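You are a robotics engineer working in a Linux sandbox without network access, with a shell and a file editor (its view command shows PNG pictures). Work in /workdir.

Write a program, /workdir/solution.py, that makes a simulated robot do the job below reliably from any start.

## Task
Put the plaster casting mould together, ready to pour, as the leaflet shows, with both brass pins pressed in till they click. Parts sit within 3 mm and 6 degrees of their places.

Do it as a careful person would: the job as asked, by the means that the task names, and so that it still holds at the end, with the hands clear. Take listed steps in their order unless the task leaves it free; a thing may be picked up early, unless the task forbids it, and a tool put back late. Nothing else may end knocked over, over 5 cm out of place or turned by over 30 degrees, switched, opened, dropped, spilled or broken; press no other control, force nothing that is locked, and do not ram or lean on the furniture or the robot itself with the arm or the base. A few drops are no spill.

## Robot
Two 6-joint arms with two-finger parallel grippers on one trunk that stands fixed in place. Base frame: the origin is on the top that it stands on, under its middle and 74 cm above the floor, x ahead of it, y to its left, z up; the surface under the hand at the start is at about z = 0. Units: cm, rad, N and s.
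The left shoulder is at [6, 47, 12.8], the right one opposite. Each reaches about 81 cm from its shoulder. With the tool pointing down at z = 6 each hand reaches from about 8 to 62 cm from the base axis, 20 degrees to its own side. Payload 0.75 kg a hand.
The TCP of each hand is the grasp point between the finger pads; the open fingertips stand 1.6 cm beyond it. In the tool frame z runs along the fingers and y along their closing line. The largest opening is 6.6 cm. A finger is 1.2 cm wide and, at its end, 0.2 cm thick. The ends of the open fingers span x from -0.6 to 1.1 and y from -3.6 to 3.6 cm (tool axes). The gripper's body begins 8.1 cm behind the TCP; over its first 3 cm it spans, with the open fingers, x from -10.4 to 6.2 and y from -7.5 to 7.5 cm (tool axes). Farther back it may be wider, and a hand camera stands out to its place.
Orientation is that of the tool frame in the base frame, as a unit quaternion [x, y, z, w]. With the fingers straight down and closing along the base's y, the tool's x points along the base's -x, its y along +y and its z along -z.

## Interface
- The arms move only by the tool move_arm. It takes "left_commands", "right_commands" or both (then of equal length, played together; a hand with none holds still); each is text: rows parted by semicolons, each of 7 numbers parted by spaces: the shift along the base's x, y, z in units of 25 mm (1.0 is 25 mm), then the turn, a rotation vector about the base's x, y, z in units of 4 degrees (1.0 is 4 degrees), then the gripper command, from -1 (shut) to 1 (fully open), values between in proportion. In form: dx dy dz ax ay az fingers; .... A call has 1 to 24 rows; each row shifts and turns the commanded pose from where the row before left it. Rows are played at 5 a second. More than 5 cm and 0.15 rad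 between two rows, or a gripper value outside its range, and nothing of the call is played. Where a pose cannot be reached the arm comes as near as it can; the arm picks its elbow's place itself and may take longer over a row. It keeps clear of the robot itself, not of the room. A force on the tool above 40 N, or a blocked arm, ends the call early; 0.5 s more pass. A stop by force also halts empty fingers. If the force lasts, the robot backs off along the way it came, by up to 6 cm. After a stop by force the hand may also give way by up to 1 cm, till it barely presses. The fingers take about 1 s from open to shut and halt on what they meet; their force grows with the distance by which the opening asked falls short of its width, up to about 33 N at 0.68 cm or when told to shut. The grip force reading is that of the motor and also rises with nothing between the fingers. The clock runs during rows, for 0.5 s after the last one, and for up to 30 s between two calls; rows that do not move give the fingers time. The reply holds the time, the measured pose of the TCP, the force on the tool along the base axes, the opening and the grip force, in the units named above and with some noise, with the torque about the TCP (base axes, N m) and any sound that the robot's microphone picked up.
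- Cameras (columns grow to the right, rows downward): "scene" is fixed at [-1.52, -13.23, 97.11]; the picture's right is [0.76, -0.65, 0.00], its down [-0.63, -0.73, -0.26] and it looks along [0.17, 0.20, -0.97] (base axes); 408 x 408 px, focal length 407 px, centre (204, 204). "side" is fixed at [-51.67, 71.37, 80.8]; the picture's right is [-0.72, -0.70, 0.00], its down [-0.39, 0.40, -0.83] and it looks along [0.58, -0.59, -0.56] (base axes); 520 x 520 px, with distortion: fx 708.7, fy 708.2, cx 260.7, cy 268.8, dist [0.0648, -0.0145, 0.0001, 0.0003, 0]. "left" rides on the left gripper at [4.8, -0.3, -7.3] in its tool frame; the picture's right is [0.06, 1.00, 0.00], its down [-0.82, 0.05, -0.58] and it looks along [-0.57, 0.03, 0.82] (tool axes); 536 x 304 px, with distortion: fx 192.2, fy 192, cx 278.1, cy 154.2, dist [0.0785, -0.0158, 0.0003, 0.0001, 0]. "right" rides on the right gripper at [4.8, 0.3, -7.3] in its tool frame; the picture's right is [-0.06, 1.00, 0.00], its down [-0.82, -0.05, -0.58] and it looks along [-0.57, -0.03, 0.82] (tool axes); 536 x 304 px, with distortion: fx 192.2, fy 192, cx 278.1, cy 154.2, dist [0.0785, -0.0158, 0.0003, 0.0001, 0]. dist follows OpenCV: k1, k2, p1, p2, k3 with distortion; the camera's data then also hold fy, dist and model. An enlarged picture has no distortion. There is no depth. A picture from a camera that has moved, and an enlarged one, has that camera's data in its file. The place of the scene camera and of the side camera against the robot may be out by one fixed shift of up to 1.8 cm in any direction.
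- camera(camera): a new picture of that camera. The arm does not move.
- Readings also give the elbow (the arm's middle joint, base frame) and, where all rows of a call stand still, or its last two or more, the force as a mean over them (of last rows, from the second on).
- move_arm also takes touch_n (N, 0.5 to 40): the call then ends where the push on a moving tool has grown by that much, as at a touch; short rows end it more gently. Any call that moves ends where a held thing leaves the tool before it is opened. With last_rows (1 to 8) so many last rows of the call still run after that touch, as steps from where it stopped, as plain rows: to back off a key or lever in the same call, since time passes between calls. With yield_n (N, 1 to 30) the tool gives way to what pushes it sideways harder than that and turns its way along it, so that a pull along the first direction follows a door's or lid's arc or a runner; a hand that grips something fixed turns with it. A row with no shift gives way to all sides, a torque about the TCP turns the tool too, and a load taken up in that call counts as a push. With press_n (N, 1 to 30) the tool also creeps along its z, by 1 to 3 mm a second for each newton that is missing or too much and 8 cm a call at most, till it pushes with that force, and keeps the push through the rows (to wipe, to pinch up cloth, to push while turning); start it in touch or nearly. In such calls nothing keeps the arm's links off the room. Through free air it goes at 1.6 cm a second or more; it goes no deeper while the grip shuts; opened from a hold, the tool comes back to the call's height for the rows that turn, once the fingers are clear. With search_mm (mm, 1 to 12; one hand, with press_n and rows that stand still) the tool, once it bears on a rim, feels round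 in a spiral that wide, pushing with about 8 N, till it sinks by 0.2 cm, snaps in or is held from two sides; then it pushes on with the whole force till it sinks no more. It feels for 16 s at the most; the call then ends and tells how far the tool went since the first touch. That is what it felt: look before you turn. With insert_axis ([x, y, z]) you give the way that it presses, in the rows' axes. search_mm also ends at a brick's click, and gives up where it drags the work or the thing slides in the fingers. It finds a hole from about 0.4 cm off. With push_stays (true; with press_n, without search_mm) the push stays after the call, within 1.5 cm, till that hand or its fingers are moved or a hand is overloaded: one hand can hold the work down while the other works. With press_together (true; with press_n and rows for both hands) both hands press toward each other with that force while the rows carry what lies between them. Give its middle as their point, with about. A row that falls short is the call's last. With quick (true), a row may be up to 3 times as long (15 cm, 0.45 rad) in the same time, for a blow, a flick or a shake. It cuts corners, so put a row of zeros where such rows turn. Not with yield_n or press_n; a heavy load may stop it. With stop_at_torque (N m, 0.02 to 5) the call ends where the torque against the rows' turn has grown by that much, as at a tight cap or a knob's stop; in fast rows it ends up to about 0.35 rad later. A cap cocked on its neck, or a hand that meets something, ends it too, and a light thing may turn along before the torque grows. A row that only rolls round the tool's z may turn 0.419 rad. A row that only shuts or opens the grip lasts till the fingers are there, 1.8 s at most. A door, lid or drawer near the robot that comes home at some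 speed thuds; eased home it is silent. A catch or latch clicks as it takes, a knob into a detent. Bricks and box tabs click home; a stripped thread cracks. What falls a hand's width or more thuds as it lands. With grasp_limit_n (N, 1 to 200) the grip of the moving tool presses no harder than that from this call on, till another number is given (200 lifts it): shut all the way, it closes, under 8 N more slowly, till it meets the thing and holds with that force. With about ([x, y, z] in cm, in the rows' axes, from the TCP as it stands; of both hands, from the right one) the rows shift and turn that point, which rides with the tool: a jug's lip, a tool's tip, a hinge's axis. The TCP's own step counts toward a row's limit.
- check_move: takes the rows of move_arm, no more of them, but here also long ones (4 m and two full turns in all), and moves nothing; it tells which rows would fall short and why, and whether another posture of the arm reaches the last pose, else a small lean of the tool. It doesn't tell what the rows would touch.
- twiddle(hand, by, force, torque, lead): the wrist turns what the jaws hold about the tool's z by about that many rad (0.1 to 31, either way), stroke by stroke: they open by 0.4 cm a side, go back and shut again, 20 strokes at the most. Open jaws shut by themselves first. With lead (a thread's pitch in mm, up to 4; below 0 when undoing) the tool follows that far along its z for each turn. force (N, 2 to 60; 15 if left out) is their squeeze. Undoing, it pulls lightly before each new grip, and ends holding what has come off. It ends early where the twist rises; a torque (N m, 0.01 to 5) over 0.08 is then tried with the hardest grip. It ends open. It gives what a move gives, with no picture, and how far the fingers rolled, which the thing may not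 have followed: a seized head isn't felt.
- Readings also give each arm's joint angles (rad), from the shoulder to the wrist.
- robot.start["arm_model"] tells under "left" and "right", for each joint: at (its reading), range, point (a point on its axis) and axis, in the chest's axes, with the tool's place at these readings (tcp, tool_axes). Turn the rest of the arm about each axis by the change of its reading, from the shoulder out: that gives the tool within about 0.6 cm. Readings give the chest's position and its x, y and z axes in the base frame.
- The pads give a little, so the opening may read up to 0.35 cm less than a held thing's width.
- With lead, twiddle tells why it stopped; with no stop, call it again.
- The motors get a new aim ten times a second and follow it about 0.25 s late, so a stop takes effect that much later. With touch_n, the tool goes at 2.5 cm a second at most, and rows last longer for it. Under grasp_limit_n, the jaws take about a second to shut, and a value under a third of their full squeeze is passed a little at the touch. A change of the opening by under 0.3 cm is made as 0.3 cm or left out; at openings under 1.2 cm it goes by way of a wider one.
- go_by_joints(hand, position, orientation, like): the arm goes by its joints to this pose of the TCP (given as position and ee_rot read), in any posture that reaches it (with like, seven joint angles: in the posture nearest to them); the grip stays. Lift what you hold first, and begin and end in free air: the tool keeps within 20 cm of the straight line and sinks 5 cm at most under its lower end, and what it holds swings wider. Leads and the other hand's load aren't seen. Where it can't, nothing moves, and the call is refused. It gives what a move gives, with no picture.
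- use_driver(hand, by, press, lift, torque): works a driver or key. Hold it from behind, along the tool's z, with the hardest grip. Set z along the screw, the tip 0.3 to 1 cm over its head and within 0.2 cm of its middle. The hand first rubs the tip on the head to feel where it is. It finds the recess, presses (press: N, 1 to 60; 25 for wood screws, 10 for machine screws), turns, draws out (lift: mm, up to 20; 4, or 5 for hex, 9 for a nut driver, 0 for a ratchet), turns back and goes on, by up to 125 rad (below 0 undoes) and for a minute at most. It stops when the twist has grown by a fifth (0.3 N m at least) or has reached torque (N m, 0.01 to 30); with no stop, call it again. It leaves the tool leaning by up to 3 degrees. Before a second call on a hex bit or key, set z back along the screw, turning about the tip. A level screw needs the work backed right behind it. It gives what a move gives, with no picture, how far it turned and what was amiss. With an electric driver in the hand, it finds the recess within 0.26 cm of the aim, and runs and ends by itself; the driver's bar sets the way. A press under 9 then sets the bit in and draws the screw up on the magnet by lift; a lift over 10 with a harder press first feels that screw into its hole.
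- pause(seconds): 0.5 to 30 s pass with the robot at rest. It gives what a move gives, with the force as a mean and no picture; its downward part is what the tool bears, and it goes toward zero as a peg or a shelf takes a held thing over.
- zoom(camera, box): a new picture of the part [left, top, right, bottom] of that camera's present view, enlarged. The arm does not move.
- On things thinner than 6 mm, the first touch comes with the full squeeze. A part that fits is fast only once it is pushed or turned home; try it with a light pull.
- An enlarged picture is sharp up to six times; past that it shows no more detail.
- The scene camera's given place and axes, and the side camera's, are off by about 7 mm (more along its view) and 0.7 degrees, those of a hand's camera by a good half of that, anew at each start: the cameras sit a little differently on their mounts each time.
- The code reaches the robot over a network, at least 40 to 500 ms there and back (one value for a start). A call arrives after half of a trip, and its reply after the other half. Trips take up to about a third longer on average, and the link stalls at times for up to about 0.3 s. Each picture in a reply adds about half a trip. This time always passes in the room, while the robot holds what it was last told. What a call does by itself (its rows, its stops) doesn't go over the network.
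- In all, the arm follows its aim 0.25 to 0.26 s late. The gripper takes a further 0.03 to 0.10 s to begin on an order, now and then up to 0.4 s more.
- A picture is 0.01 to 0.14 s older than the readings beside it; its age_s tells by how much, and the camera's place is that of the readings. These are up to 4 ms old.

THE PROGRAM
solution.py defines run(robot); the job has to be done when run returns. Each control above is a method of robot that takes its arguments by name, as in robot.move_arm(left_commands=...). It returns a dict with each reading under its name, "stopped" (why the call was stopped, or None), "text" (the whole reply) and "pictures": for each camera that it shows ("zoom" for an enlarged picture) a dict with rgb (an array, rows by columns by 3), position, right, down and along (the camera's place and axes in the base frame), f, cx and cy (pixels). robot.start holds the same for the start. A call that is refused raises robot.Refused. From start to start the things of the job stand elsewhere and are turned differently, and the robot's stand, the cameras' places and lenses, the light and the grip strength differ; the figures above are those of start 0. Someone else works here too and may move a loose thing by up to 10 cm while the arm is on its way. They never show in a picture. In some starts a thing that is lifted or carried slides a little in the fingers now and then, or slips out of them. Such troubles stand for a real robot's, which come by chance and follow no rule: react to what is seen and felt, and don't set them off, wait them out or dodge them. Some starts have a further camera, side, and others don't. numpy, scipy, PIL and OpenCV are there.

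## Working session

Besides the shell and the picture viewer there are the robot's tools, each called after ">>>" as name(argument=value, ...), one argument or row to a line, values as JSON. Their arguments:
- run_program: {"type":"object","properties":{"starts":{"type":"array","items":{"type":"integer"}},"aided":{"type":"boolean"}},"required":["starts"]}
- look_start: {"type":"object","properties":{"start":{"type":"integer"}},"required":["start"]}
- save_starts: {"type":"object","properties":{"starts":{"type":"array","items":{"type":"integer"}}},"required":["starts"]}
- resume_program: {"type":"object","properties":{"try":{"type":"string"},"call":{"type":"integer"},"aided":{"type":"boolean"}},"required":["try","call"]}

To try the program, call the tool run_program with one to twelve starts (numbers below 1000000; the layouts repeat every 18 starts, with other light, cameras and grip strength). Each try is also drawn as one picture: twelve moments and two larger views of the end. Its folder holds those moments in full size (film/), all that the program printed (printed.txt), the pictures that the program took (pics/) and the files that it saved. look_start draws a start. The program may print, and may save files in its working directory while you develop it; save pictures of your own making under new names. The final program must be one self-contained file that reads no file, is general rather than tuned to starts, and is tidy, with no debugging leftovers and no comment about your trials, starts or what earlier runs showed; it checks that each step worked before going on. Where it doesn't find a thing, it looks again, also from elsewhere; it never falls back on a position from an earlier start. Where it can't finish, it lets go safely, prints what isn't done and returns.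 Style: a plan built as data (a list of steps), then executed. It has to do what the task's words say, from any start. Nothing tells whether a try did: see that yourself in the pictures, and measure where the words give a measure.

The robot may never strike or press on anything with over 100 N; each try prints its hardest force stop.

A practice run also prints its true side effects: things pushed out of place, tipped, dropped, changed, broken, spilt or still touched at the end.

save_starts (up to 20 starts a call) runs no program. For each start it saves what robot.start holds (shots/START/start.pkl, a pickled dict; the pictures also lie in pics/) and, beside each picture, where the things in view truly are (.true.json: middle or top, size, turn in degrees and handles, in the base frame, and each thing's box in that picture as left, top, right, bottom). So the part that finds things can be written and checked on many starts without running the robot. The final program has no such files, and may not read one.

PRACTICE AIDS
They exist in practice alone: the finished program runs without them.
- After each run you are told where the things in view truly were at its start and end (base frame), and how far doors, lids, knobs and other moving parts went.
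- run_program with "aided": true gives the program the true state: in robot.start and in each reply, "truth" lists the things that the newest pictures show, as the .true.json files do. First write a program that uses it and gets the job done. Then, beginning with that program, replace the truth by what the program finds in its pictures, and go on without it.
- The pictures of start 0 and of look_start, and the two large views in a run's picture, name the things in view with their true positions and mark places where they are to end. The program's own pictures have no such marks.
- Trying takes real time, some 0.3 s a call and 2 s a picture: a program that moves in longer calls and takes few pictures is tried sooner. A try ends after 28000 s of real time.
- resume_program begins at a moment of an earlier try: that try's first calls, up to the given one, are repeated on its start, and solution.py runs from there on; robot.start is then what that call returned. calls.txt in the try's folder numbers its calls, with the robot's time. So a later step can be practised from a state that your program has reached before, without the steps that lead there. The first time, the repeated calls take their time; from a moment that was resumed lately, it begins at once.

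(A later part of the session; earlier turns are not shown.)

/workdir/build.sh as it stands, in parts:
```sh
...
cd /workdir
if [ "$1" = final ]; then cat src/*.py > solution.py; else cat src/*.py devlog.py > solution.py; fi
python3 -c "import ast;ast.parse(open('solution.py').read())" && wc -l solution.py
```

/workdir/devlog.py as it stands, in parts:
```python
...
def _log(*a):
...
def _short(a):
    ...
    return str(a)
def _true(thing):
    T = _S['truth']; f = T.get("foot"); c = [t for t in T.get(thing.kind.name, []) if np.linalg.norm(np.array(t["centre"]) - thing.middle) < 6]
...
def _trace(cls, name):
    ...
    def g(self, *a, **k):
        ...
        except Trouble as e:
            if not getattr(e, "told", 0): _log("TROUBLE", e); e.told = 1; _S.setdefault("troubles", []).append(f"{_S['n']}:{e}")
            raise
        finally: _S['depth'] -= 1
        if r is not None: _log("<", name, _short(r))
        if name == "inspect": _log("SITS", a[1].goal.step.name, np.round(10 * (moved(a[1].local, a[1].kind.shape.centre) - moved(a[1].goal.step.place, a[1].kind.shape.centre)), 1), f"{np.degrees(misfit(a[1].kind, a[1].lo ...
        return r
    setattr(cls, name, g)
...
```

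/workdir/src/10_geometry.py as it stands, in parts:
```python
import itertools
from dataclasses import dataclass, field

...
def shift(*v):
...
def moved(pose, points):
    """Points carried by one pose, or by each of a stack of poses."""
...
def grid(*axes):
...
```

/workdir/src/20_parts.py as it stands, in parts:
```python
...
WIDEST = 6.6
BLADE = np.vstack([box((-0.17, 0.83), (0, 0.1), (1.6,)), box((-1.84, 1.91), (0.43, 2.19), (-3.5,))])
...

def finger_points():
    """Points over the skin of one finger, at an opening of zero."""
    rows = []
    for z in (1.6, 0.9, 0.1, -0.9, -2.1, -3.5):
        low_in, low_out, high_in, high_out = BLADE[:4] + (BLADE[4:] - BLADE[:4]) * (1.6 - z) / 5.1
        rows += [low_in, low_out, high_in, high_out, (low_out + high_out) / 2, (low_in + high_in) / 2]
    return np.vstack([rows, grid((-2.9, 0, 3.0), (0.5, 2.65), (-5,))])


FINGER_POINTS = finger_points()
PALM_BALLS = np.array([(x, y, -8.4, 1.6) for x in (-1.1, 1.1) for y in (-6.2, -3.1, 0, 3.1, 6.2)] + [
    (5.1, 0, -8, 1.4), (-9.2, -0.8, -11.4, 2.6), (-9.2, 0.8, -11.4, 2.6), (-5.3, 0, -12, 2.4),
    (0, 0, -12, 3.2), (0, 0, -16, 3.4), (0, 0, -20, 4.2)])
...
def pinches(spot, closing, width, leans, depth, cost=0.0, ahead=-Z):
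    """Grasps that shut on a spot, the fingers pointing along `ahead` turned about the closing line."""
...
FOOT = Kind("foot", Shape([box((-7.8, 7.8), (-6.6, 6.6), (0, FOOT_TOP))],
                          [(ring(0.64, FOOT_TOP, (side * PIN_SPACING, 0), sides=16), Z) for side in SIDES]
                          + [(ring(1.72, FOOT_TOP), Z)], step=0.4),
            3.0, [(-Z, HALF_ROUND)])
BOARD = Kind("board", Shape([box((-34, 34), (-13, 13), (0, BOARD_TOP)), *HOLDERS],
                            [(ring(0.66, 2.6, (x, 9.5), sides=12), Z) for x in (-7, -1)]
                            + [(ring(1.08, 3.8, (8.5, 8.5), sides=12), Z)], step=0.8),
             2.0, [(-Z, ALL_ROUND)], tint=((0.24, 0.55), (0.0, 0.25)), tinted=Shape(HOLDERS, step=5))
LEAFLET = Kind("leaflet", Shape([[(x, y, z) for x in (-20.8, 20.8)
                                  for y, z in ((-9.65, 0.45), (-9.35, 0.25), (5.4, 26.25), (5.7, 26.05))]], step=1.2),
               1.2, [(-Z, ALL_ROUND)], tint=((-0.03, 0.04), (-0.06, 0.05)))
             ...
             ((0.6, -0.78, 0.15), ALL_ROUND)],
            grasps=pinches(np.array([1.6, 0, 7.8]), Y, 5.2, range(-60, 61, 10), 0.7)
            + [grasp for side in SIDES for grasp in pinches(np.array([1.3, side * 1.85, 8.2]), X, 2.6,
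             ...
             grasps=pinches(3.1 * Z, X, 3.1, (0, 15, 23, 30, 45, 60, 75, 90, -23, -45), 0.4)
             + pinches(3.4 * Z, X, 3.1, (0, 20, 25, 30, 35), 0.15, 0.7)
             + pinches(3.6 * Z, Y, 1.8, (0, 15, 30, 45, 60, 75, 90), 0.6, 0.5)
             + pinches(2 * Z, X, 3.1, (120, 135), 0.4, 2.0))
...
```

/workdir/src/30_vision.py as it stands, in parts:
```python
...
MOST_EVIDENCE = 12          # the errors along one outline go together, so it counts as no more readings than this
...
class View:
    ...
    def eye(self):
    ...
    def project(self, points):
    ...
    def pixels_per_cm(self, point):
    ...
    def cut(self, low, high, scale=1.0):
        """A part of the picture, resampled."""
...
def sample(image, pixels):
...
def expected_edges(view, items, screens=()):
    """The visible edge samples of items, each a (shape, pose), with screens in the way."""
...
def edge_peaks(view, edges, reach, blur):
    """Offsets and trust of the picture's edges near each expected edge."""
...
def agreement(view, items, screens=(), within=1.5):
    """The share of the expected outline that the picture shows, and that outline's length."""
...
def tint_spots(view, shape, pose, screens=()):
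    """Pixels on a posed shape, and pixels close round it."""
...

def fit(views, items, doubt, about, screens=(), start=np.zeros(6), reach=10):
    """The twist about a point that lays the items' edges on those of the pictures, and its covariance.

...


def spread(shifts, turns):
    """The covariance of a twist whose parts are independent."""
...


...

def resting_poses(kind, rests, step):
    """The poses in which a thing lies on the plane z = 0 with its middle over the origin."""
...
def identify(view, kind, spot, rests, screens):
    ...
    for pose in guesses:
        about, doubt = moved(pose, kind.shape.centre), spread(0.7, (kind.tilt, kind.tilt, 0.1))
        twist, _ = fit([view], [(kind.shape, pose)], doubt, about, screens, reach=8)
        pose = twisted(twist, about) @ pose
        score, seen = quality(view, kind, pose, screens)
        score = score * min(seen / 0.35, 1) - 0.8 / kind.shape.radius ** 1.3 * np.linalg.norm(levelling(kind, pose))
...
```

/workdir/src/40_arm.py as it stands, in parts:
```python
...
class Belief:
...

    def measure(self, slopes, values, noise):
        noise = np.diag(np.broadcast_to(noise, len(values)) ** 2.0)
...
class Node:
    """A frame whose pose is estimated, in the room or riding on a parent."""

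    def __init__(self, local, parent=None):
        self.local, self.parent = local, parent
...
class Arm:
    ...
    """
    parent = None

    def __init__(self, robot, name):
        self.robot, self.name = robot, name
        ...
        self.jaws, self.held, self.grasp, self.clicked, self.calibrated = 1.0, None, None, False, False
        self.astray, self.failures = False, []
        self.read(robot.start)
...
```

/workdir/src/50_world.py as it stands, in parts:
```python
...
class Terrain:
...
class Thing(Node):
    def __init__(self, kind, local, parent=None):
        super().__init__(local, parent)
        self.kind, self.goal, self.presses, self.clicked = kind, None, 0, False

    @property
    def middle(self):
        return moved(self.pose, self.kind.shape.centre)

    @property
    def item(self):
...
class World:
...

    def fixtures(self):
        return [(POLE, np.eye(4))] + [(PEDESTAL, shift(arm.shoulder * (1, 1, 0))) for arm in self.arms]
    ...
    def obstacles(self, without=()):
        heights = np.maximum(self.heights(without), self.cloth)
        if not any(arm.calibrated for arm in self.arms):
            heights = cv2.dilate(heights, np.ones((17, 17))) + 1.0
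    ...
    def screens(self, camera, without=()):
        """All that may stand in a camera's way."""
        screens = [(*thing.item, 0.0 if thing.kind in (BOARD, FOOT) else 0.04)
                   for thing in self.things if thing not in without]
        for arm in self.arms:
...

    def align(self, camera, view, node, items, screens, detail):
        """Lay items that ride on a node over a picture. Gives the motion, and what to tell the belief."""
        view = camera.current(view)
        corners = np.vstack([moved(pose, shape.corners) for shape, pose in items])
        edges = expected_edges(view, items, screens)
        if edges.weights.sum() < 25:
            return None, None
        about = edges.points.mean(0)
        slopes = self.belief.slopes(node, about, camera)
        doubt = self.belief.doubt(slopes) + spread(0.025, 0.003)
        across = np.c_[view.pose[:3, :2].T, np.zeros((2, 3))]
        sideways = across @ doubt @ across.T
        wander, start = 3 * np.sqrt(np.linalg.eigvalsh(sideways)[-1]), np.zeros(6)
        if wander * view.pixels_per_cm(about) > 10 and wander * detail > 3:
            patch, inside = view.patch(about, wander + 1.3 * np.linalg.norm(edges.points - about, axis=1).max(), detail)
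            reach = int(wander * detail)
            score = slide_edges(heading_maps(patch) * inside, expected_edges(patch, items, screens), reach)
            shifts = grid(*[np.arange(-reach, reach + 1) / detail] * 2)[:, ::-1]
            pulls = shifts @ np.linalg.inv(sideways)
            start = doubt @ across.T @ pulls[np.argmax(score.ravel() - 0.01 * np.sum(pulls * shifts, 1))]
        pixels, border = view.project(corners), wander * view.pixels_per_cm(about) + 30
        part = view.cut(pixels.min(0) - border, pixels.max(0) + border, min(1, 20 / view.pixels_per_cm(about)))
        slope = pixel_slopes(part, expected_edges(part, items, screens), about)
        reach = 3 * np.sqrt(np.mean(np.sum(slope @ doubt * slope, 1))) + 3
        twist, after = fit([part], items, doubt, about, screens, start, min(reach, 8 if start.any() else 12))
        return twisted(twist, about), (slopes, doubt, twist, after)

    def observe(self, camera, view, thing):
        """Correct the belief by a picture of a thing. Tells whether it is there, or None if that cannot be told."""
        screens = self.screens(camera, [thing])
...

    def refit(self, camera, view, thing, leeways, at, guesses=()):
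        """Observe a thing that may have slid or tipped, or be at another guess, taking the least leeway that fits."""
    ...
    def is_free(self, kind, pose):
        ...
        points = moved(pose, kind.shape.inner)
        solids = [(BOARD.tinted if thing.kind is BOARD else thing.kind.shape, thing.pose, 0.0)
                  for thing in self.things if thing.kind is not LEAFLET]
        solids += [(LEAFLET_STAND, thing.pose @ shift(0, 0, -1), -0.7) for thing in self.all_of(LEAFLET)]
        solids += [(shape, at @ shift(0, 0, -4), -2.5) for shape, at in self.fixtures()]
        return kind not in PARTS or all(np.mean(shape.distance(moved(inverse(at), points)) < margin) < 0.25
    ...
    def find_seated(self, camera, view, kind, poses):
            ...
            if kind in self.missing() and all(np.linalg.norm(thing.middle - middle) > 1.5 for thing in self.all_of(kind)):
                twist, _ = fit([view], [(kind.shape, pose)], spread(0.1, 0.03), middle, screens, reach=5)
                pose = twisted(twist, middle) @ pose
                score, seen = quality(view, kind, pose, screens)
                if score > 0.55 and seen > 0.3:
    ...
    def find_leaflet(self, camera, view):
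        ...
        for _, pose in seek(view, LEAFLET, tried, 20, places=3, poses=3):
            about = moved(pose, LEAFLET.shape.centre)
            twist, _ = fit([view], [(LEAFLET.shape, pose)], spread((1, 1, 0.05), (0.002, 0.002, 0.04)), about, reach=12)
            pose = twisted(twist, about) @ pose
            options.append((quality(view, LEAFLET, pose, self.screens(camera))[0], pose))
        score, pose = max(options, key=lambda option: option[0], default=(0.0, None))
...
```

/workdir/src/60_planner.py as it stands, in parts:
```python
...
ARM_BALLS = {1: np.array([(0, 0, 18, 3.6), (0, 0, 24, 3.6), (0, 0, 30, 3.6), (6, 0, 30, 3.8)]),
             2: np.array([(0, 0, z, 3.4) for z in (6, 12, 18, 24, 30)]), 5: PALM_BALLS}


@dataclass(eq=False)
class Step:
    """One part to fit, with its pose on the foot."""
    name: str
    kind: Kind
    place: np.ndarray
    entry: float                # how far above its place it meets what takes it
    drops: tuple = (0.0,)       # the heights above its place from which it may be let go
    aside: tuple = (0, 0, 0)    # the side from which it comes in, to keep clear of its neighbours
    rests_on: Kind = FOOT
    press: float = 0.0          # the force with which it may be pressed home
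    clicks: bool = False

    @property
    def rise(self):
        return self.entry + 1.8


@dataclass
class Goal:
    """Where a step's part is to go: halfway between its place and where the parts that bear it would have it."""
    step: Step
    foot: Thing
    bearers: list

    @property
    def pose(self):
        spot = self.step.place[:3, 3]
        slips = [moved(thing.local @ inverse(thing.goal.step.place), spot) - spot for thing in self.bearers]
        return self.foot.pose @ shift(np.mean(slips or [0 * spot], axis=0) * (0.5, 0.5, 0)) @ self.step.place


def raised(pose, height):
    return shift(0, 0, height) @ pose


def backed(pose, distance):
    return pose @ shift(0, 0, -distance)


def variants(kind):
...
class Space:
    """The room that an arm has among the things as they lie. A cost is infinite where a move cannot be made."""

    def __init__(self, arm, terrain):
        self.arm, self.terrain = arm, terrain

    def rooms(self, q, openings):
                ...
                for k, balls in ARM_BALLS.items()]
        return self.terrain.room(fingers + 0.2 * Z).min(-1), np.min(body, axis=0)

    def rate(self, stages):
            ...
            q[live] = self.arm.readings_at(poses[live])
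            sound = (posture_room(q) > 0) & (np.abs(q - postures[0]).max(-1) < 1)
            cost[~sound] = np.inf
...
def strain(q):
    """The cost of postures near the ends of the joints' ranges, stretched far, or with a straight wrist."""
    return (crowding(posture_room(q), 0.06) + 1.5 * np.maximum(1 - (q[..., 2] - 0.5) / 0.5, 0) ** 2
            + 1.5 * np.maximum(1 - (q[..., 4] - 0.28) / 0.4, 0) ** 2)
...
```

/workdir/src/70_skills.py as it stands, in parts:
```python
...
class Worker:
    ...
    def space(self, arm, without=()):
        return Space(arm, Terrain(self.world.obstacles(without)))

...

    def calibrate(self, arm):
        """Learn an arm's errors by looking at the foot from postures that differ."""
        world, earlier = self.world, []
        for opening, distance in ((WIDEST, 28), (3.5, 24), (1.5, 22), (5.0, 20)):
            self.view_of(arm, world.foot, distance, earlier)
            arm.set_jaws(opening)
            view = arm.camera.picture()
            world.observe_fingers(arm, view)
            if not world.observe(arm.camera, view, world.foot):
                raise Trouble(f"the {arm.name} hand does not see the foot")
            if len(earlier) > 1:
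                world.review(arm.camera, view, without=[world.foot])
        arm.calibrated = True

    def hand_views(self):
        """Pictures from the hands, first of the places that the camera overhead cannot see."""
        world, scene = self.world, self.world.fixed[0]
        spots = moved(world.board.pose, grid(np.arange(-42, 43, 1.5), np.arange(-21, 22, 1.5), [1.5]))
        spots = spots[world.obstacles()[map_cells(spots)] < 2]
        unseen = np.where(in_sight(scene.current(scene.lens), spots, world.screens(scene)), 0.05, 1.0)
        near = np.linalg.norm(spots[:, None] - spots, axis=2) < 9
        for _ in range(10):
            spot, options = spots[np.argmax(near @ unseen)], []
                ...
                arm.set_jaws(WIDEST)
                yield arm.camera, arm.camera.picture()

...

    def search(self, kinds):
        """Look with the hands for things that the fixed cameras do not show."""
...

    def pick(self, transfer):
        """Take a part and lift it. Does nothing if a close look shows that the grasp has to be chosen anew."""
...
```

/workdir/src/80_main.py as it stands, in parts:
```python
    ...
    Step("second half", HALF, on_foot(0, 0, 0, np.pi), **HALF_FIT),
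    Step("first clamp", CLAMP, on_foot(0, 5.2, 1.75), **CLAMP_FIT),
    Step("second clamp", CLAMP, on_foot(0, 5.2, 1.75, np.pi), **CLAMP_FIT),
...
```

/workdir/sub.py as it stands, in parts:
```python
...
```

View /workdir/runs/018_start8/film.png

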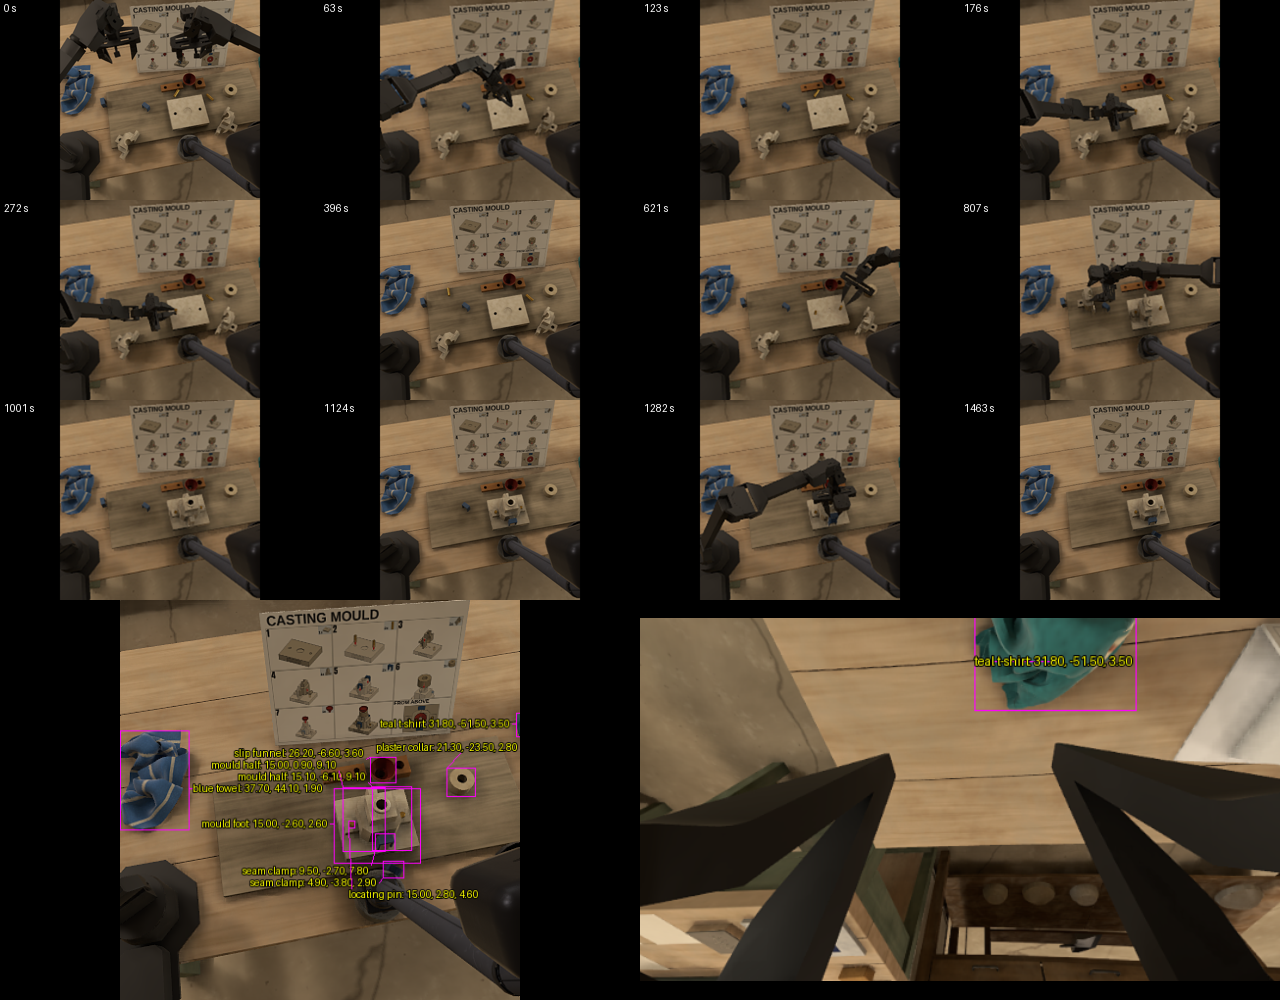

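```bash
cd /workdir && cat > e1.py <<'E'
from sub import *
# ---- fit: associate freely, report modestly
between('30_','def fit(','def spread(','''@dataclass
class Fit:
    """The twist that lays a shape closest on a picture's edges, and the one to believe, with its covariance."""
    closest: np.ndarray
    twist: np.ndarray
    covariance: np.ndarray


def fit(view, items, doubt, about, screens=(), start=np.zeros(6), reach=10):
    """Twist items about a point till their edges lie on those of a picture.

    `doubt` is the covariance of the twist beforehand, and edges are sought within `reach` pixels of `start`.
    """
    basis = np.linalg.cholesky(doubt)
    state, normal, pull = np.linalg.solve(basis, start), np.zeros((6, 6)), np.zeros(6)
    for reach in [r for r in (12, 8, 5) if r <= reach] + [3.5, 2.5]:
        blur = 1.0 if reach < 6 else 1.5 if reach < 10 else 2.2
        motion = twisted(basis @ state, about)
        edges = expected_edges(view, [(shape, motion @ pose) for shape, pose in items], screens)
        if len(edges.points) < 4:
            break
        slope, before = pixel_slopes(view, edges, moved(motion, about)) @ basis, state
        found, trust = edge_peaks(view, edges, reach + blur, blur)
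        for width in reach * np.array([0.7, 0.55, 0.42, 0.33, 0.26, 0.26]):
            near = trust * np.exp(-0.5 * ((found - (slope @ (state - before))[:, None]) / width) ** 2)
            total = near.sum(1)
            target = np.sum(near * found, 1) / (total + 1e-9) + slope @ before
            weighted = slope.T * (edges.weights / 12 * total / (total + 0.3) / max(0.5 * width, 0.5) ** 2)
            normal, pull = weighted @ slope, weighted @ target
            state = np.linalg.solve(normal + np.eye(6), pull)
        normal, pull = (term / (1 + edges.weights.sum() / 12 / MOST_EVIDENCE) for term in (normal, pull))
    covariance = np.linalg.inv(normal + np.eye(6))
    return Fit(basis @ state, basis @ covariance @ pull, basis @ covariance @ basis.T)


def fitted_pose(view, kind, pose, doubt, screens=(), reach=8):
    about = moved(pose, kind.shape.centre)
    return twisted(fit(view, [(kind.shape, pose)], doubt, about, screens, reach=reach).twist, about) @ pose


''')
sub('30_','''        about, doubt = moved(pose, kind.shape.centre), spread(0.7, (kind.tilt, kind.tilt, 0.1))
        twist, _ = fit([view], [(kind.shape, pose)], doubt, about, screens, reach=8)
        pose = twisted(twist, about) @ pose
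''','''        pose = fitted_pose(view, kind, pose, spread(0.7, (kind.tilt, kind.tilt, 0.1)), screens)
''')
sub('50_','''                twist, _ = fit([view], [(kind.shape, pose)], spread(0.1, 0.03), middle, screens, reach=5)
                pose = twisted(twist, middle) @ pose
''','''                pose = fitted_pose(view, kind, pose, spread(0.15, 0.03), screens, reach=5)
''')
sub('50_','''            about = moved(pose, LEAFLET.shape.centre)
            twist, _ = fit([view], [(LEAFLET.shape, pose)], spread((1, 1, 0.05), (0.002, 0.002, 0.04)), about, reach=12)
            pose = twisted(twist, about) @ pose
''','''            pose = fitted_pose(view, LEAFLET, pose, spread((1, 1, 0.05), (0.002, 0.002, 0.04)), reach=12)
''')
between('50_','    def align(','    def refit(','''    def align(self, camera, view, node, items, screens, detail):
        """Lay items that ride on a node over a picture. Gives the motion, and what to tell the belief."""
        view = camera.current(view)
        edges = expected_edges(view, items, screens)
        if edges.weights.sum() < 25:
            return None, None
        about = edges.points.mean(0)
        slopes = self.belief.slopes(node, about, camera)
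        doubt = self.belief.doubt(slopes) + spread(0.025, 0.003)
        found = register(view, items, doubt, about, screens, detail)
        return twisted(found.closest, about), (slopes, doubt, found.twist, found.covariance)

    def observe(self, camera, view, thing, enough=GOOD_MATCH):
        """Correct the belief by a picture of a thing. Tells whether it is there, or None if that cannot be told."""
        screens = self.screens(camera, [thing])
        motion, news = self.align(camera, view, thing, [thing.item], screens, thing.kind.detail)
        if motion is None:
            return None
        score, seen = quality(view, thing.kind, motion @ thing.pose, screens)
        _, doubt, twist, _ = news
        if score < enough or twist @ np.linalg.solve(doubt, twist) > 40:
            return None if seen < 0.4 or NO_MATCH < score < enough else False
        self.belief.absorb(*news)
        if thing.kind is FOOT and seen > 0.5:
            on, _ = tint_spots(camera.current(view), *thing.item, screens)
            camera.white = np.median(sample(view.rgb, on[None])[0], axis=0).astype(np.float32)
        return True

''')
sub('30_','''def resting_poses(''','''def register(view, items, doubt, about, screens, detail):
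    """Fit items to a picture from as many first guesses as their doubt calls for, and give the best fit."""
    def posed(twist):
        return [(shape, twisted(twist, about) @ pose) for shape, pose in items]

    def wander_in(picture, covariance):
        slope = pixel_slopes(picture, expected_edges(picture, items, screens), about)
        return 3 * np.sqrt(np.mean(np.sum(slope @ covariance * slope, 1)))

    across, scale = np.c_[view.pose[:3, :2].T, np.zeros((2, 3))], view.pixels_per_cm(about)
    sideways = across @ doubt @ across.T
    gain, wander = doubt @ across.T @ np.linalg.inv(sideways), 3 * np.sqrt(np.linalg.eigvalsh(sideways)[-1])
    pixels = view.project(np.vstack([moved(pose, shape.corners) for shape, pose in items]))
    part = view.cut(pixels.min(0) - wander * scale - 30, pixels.max(0) + wander * scale + 30, min(1, 20 / scale))
    slides = wander * scale > 10 and wander * detail > 3
    rest = doubt - gain @ across @ doubt if slides else doubt
    starts = [np.zeros(6)]
    if wander_in(part, rest) > 6:
        starts += list(np.random.default_rng(0).multivariate_normal(starts[0], 1.5 * rest, 10, check_valid="ignore"))
    if slides:
        extent = np.linalg.norm(expected_edges(view, items, screens).points - about, axis=1).max()
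        patch, inside = view.patch(about, wander + 1.4 * extent, detail)
        maps, reach = heading_maps(patch) * inside, int(wander * detail)
        shifts = grid(*[np.arange(-reach, reach + 1) / detail] * 2)[:, ::-1]
        odds = 0.01 * np.sum(shifts @ np.linalg.inv(sideways) * shifts, 1)
    best = (-np.inf, None)
    for start in starts:
        if slides and len((edges := expected_edges(patch, posed(start), screens)).points):
            start = start + gain @ shifts[np.argmax(slide_edges(maps, edges, reach).ravel() - odds)]
        found = fit(part, items, doubt, about, screens, start, 8 if slides else min(wander_in(part, doubt) + 3, 12))
        score = agreement(part, posed(found.closest), screens)[0] if len(starts) > 1 else 1.0
        best = max(best, (score - 0.004 * found.twist @ np.linalg.solve(doubt, found.twist), found), key=lambda e: e[0])
        if best[0] > 0.82:
            break
    return best[1]


def resting_poses(''')
sub('50_','''        screens = [(*thing.item, 0.0 if thing.kind in (BOARD, FOOT) else 0.04)
                   for thing in self.things if thing not in without]''','''        screens = [(thing.kind.tinted, thing.pose, 0.0 if thing.kind in (BOARD, FOOT) else 0.04)
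                   for thing in self.things if thing not in without]''')
sub('50_','''        solids += [(shape, at @ shift(0, 0, -4), -2.5) for shape, at in self.fixtures()]''','''        slack = 0.3 if self.is_calibrated else 2.5
        solids += [(shape, at @ shift(0, 0, -1.6 * slack), -slack) for shape, at in self.fixtures()]''')
sub('50_','''        if not any(arm.calibrated for arm in self.arms):''','''        if not self.is_calibrated:''')
sub('50_','''    def fixtures(self):''','''    @property
    def is_calibrated(self):
        return any(arm.calibrated for arm in self.arms)

    def fixtures(self):''')
sub('50_','''(BOARD.tinted if thing.kind is BOARD else thing.kind.shape, thing.pose, 0.0)
                  for thing in self.things if thing.kind is not LEAFLET]''','''(thing.kind.tinted, thing.pose, 0.0) for thing in self.things if thing.kind is not LEAFLET]''')
sub('50_','self.kind, self.goal, self.presses, self.clicked = kind, None, 0, False','self.kind, self.goal, self.presses, self.clicked, self.doubted = kind, None, 0, False, False')
# ---- calibrate with undo
sub('40_','''    def measure(self, slopes''','''    @contextmanager
    def on_trial(self):
        """Take back all that has been learnt meanwhile if trouble shows it to be unsound."""
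        covariance, states = self.covariance.copy(), [(node, getattr(node, node.state)) for node in self.nodes]
        try:
            yield
        except Trouble:
            self.covariance = covariance
            for node, state in states:
                setattr(node, node.state, state)
            raise

    def measure(self, slopes''')
sub('40_','''riding on a parent."""
''','''riding on a parent."""
    state = "local"
''')
sub('40_','''    parent = None

    def __init__(self, robot, name):''','''    state, parent = "offsets", None

    def __init__(self, robot, name):''')
sub('40_','self.astray, self.failures = False, []','self.astray, self.failures, self.outlooks = False, [], []')
sub('10_','from dataclasses','from contextlib import contextmanager\nfrom dataclasses')
between('70_','    def calibrate(','    def hand_views(','''    def calibrate(self, arm):
        """Learn an arm's errors by looking at the foot from postures that differ."""
        world, good = self.world, 0
        with world.belief.on_trial():
            for attempt in range(7):
                self.view_of(arm, world.foot, 28 - 2.5 * good, arm.outlooks)
                arm.set_jaws((WIDEST, 3.5, 1.5, 5.0)[attempt % 4])
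                view = arm.camera.picture()
                world.observe_fingers(arm, view)
                good += bool(world.observe(arm.camera, view, world.foot, enough=0.68 - 0.01 * len(arm.outlooks)))
                if good > 1:
                    world.review(arm.camera, view, without=[world.foot])
                if good == 4:
                    arm.calibrated = True
                    return
            raise Trouble(f"the {arm.name} hand does not make out the foot")

''')
# ---- search verifies; confirm
sub('70_','''        near = np.linalg.norm(spots[:, None] - spots, axis=2) < 9
''','''        for mirage in world.mirages[-2:]:
            unseen[np.linalg.norm((spots - mirage.middle)[:, :2], axis=1) < 4] = 10
        near = np.linalg.norm(spots[:, None] - spots, axis=2) < 9
''')
between('70_','    def search(','    def pick(','''    def shows(self, arm, thing, earlier):
        """Whether a thing is borne out from a new side."""
        self.view_of(arm, thing, 17, earlier)
        arm.set_jaws(WIDEST)
        return self.world.refit(arm.camera, arm.camera.picture(), thing, AT_REST, shift(thing.kind.shape.centre))

    def search(self, kinds):
        """Look with the hands for things that the fixed cameras do not show."""
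        world = self.world
        for arm, view in self.hand_views():
            world.review(arm.camera, view)
            known = list(world.things)
            for kind in world.missing():
                world.find(arm.camera, view, kind)
            for thing in [thing for thing in world.things if thing not in known]:
                if not self.shows(arm, thing, [arm.q]):
                    world.forget(thing)
            if not kinds & set(world.missing()):
                return

    # -------------------------------------------------------------- picking up

    def confirm(self, arm, thing):
        """Look closely at a thing that is about to be taken, and at its neighbours."""
        world, view, stand = self.world, arm.camera.picture(), arm.pose
        world.observe_fingers(arm, view)
        is_there = world.refit(arm.camera, view, thing, AT_REST, shift(thing.kind.shape.centre))
        for other in world.review(arm.camera, view, without=[thing]):
            verdict = world.look([other], world.fixed)[0]
            if verdict is False or (verdict is None and not other.doubted):
                other.doubted = True
                raise Trouble(f"the {other.kind.name} seems to have been moved")
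        if is_there is None and (is_there := self.shows(arm, thing, [arm.q])):
            self.travel(arm, stand)
        if not is_there:
            if world.look([thing], world.fixed) == [True]:
                world.mirages.append(thing)
            world.forget(thing)
            raise Trouble(f"the {thing.kind.name} is not where it was thought to be")

''')
sub('70_','yield arm.camera, arm.camera.picture()','yield arm, arm.camera.picture()')
# ---- fingers, slack
between('20_','def finger_points(','PALM_BALLS','''def finger_points():
    """Points over the skin of one finger, at an opening of zero."""
    rows = []
    for k, share in enumerate(np.linspace(0, 1, 13)):
        low_in, low_out, high_in, high_out = BLADE[:4] + share * (BLADE[4:] - BLADE[:4])
        rows += [low_in, low_out, high_in, high_out] + [(low_out + high_out) / 2, (low_in + high_in) / 2] * (k % 3 == 0)
    return np.vstack([rows, grid((-2.9, 0, 3.0), (0.5, 2.65), (-4.5, -5.6))])


FINGER_POINTS = finger_points()
TIP_LEEWAY = np.tile(np.clip(0.2 * (FINGER_POINTS[:, 2:] - 0.6), 0, 0.2) * Z, (2, 1))
''')
sub('60_','self.terrain.room(fingers + 0.2 * Z)','self.terrain.room(fingers + TIP_LEEWAY)')
sub('60_','''    def __init__(self, arm, terrain):
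        self.arm, self.terrain = arm, terrain
''','''    def __init__(self, arm, terrain, slack=0.0):
        self.arm, self.terrain, self.slack = arm, terrain, slack
''')
sub('60_','''A cost is infinite where a move cannot be made."""''','''A cost is infinite where a move cannot be made.

    `slack` lets the joints pass their working ranges by a little, for a part that is in the hand already.
    """''')
sub('60_','sound = (posture_room(q) > 0) &','sound = (posture_room(q) > -self.slack) &')
sub('60_','return (crowding(posture_room(q), 0.06) +','return (2.5 * crowding(posture_room(q), 0.06) +')
sub('70_','return Space(arm, Terrain(self.world.obstacles(without)))','return Space(arm, Terrain(self.world.obstacles(without)), slack=0.018 if arm.held else 0.0)')
sub('20_','range(-60, 61, 10), 0.7)','range(-80, 81, 10), 0.7)')
sub('20_','''             + pinches(3.4 * Z, X, 3.1, (0, 20, 25, 30, 35), 0.15, 0.7)
''','''             + pinches(np.array([0, 0.25, 3.4]), X, 3.1, (0, -19, -22, -25, -28, -32), 0.15, 0.7)
''')
sub('80_','on_foot(0, 5.2, 1.75','on_foot(0, 5.15, 1.75',0)
# ---- dumps
sub('devlog.py','''_log("TROUBLE", e); e.told = 1;''','''_log("TROUBLE", e); e.told = 1; _dump();''')
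sub('devlog.py','''        if r is not None: _log("<", name, _short(r))
''','''        if r is not None: _log("<", name, _short(r))
        if name == "take_stock": _dump()
''')
sub('devlog.py','''def _true(thing):''','''def _dump():
    w = _S['w']
    _pickle.dump(dict(things=[(t.kind.name, t.pose, t.goal and t.goal.step.name, t.parent.name if t.parent in w.arms else None) for t in w.things], cloth=w.cloth.astype(np.float16),
        arms=[(a.q, a.offsets, a.width, a.grasp and a.grasp.width, a.camera.local) for a in w.arms]), open(f"world{_S['n']:04d}.pkl", "wb"))
def _true(thing):''')
E
python3 e1.py; python3 - <<'E'
exec(open('/workdir/dev.py').read())
g=pinches(np.array([0, 0.25, 3.4]), X, 3.1, (-20,), 0.15)[0]; print(g.pose)
E
ls /workdir/t1*.py; grep -l plan_transfer /workdir/*.py
```

```text
[[ 0.    1.    0.    0.  ]
 [ 0.94  0.   -0.34  0.44]
 [-0.34  0.   -0.94  4.88]
 [ 0.    0.    0.    1.  ]]
/workdir/t1.py
/workdir/t10.py
/workdir/t11.py
/workdir/t12.py
/workdir/t13.py
/workdir/t14.py
/workdir/t15.py
/workdir/solution.py
```

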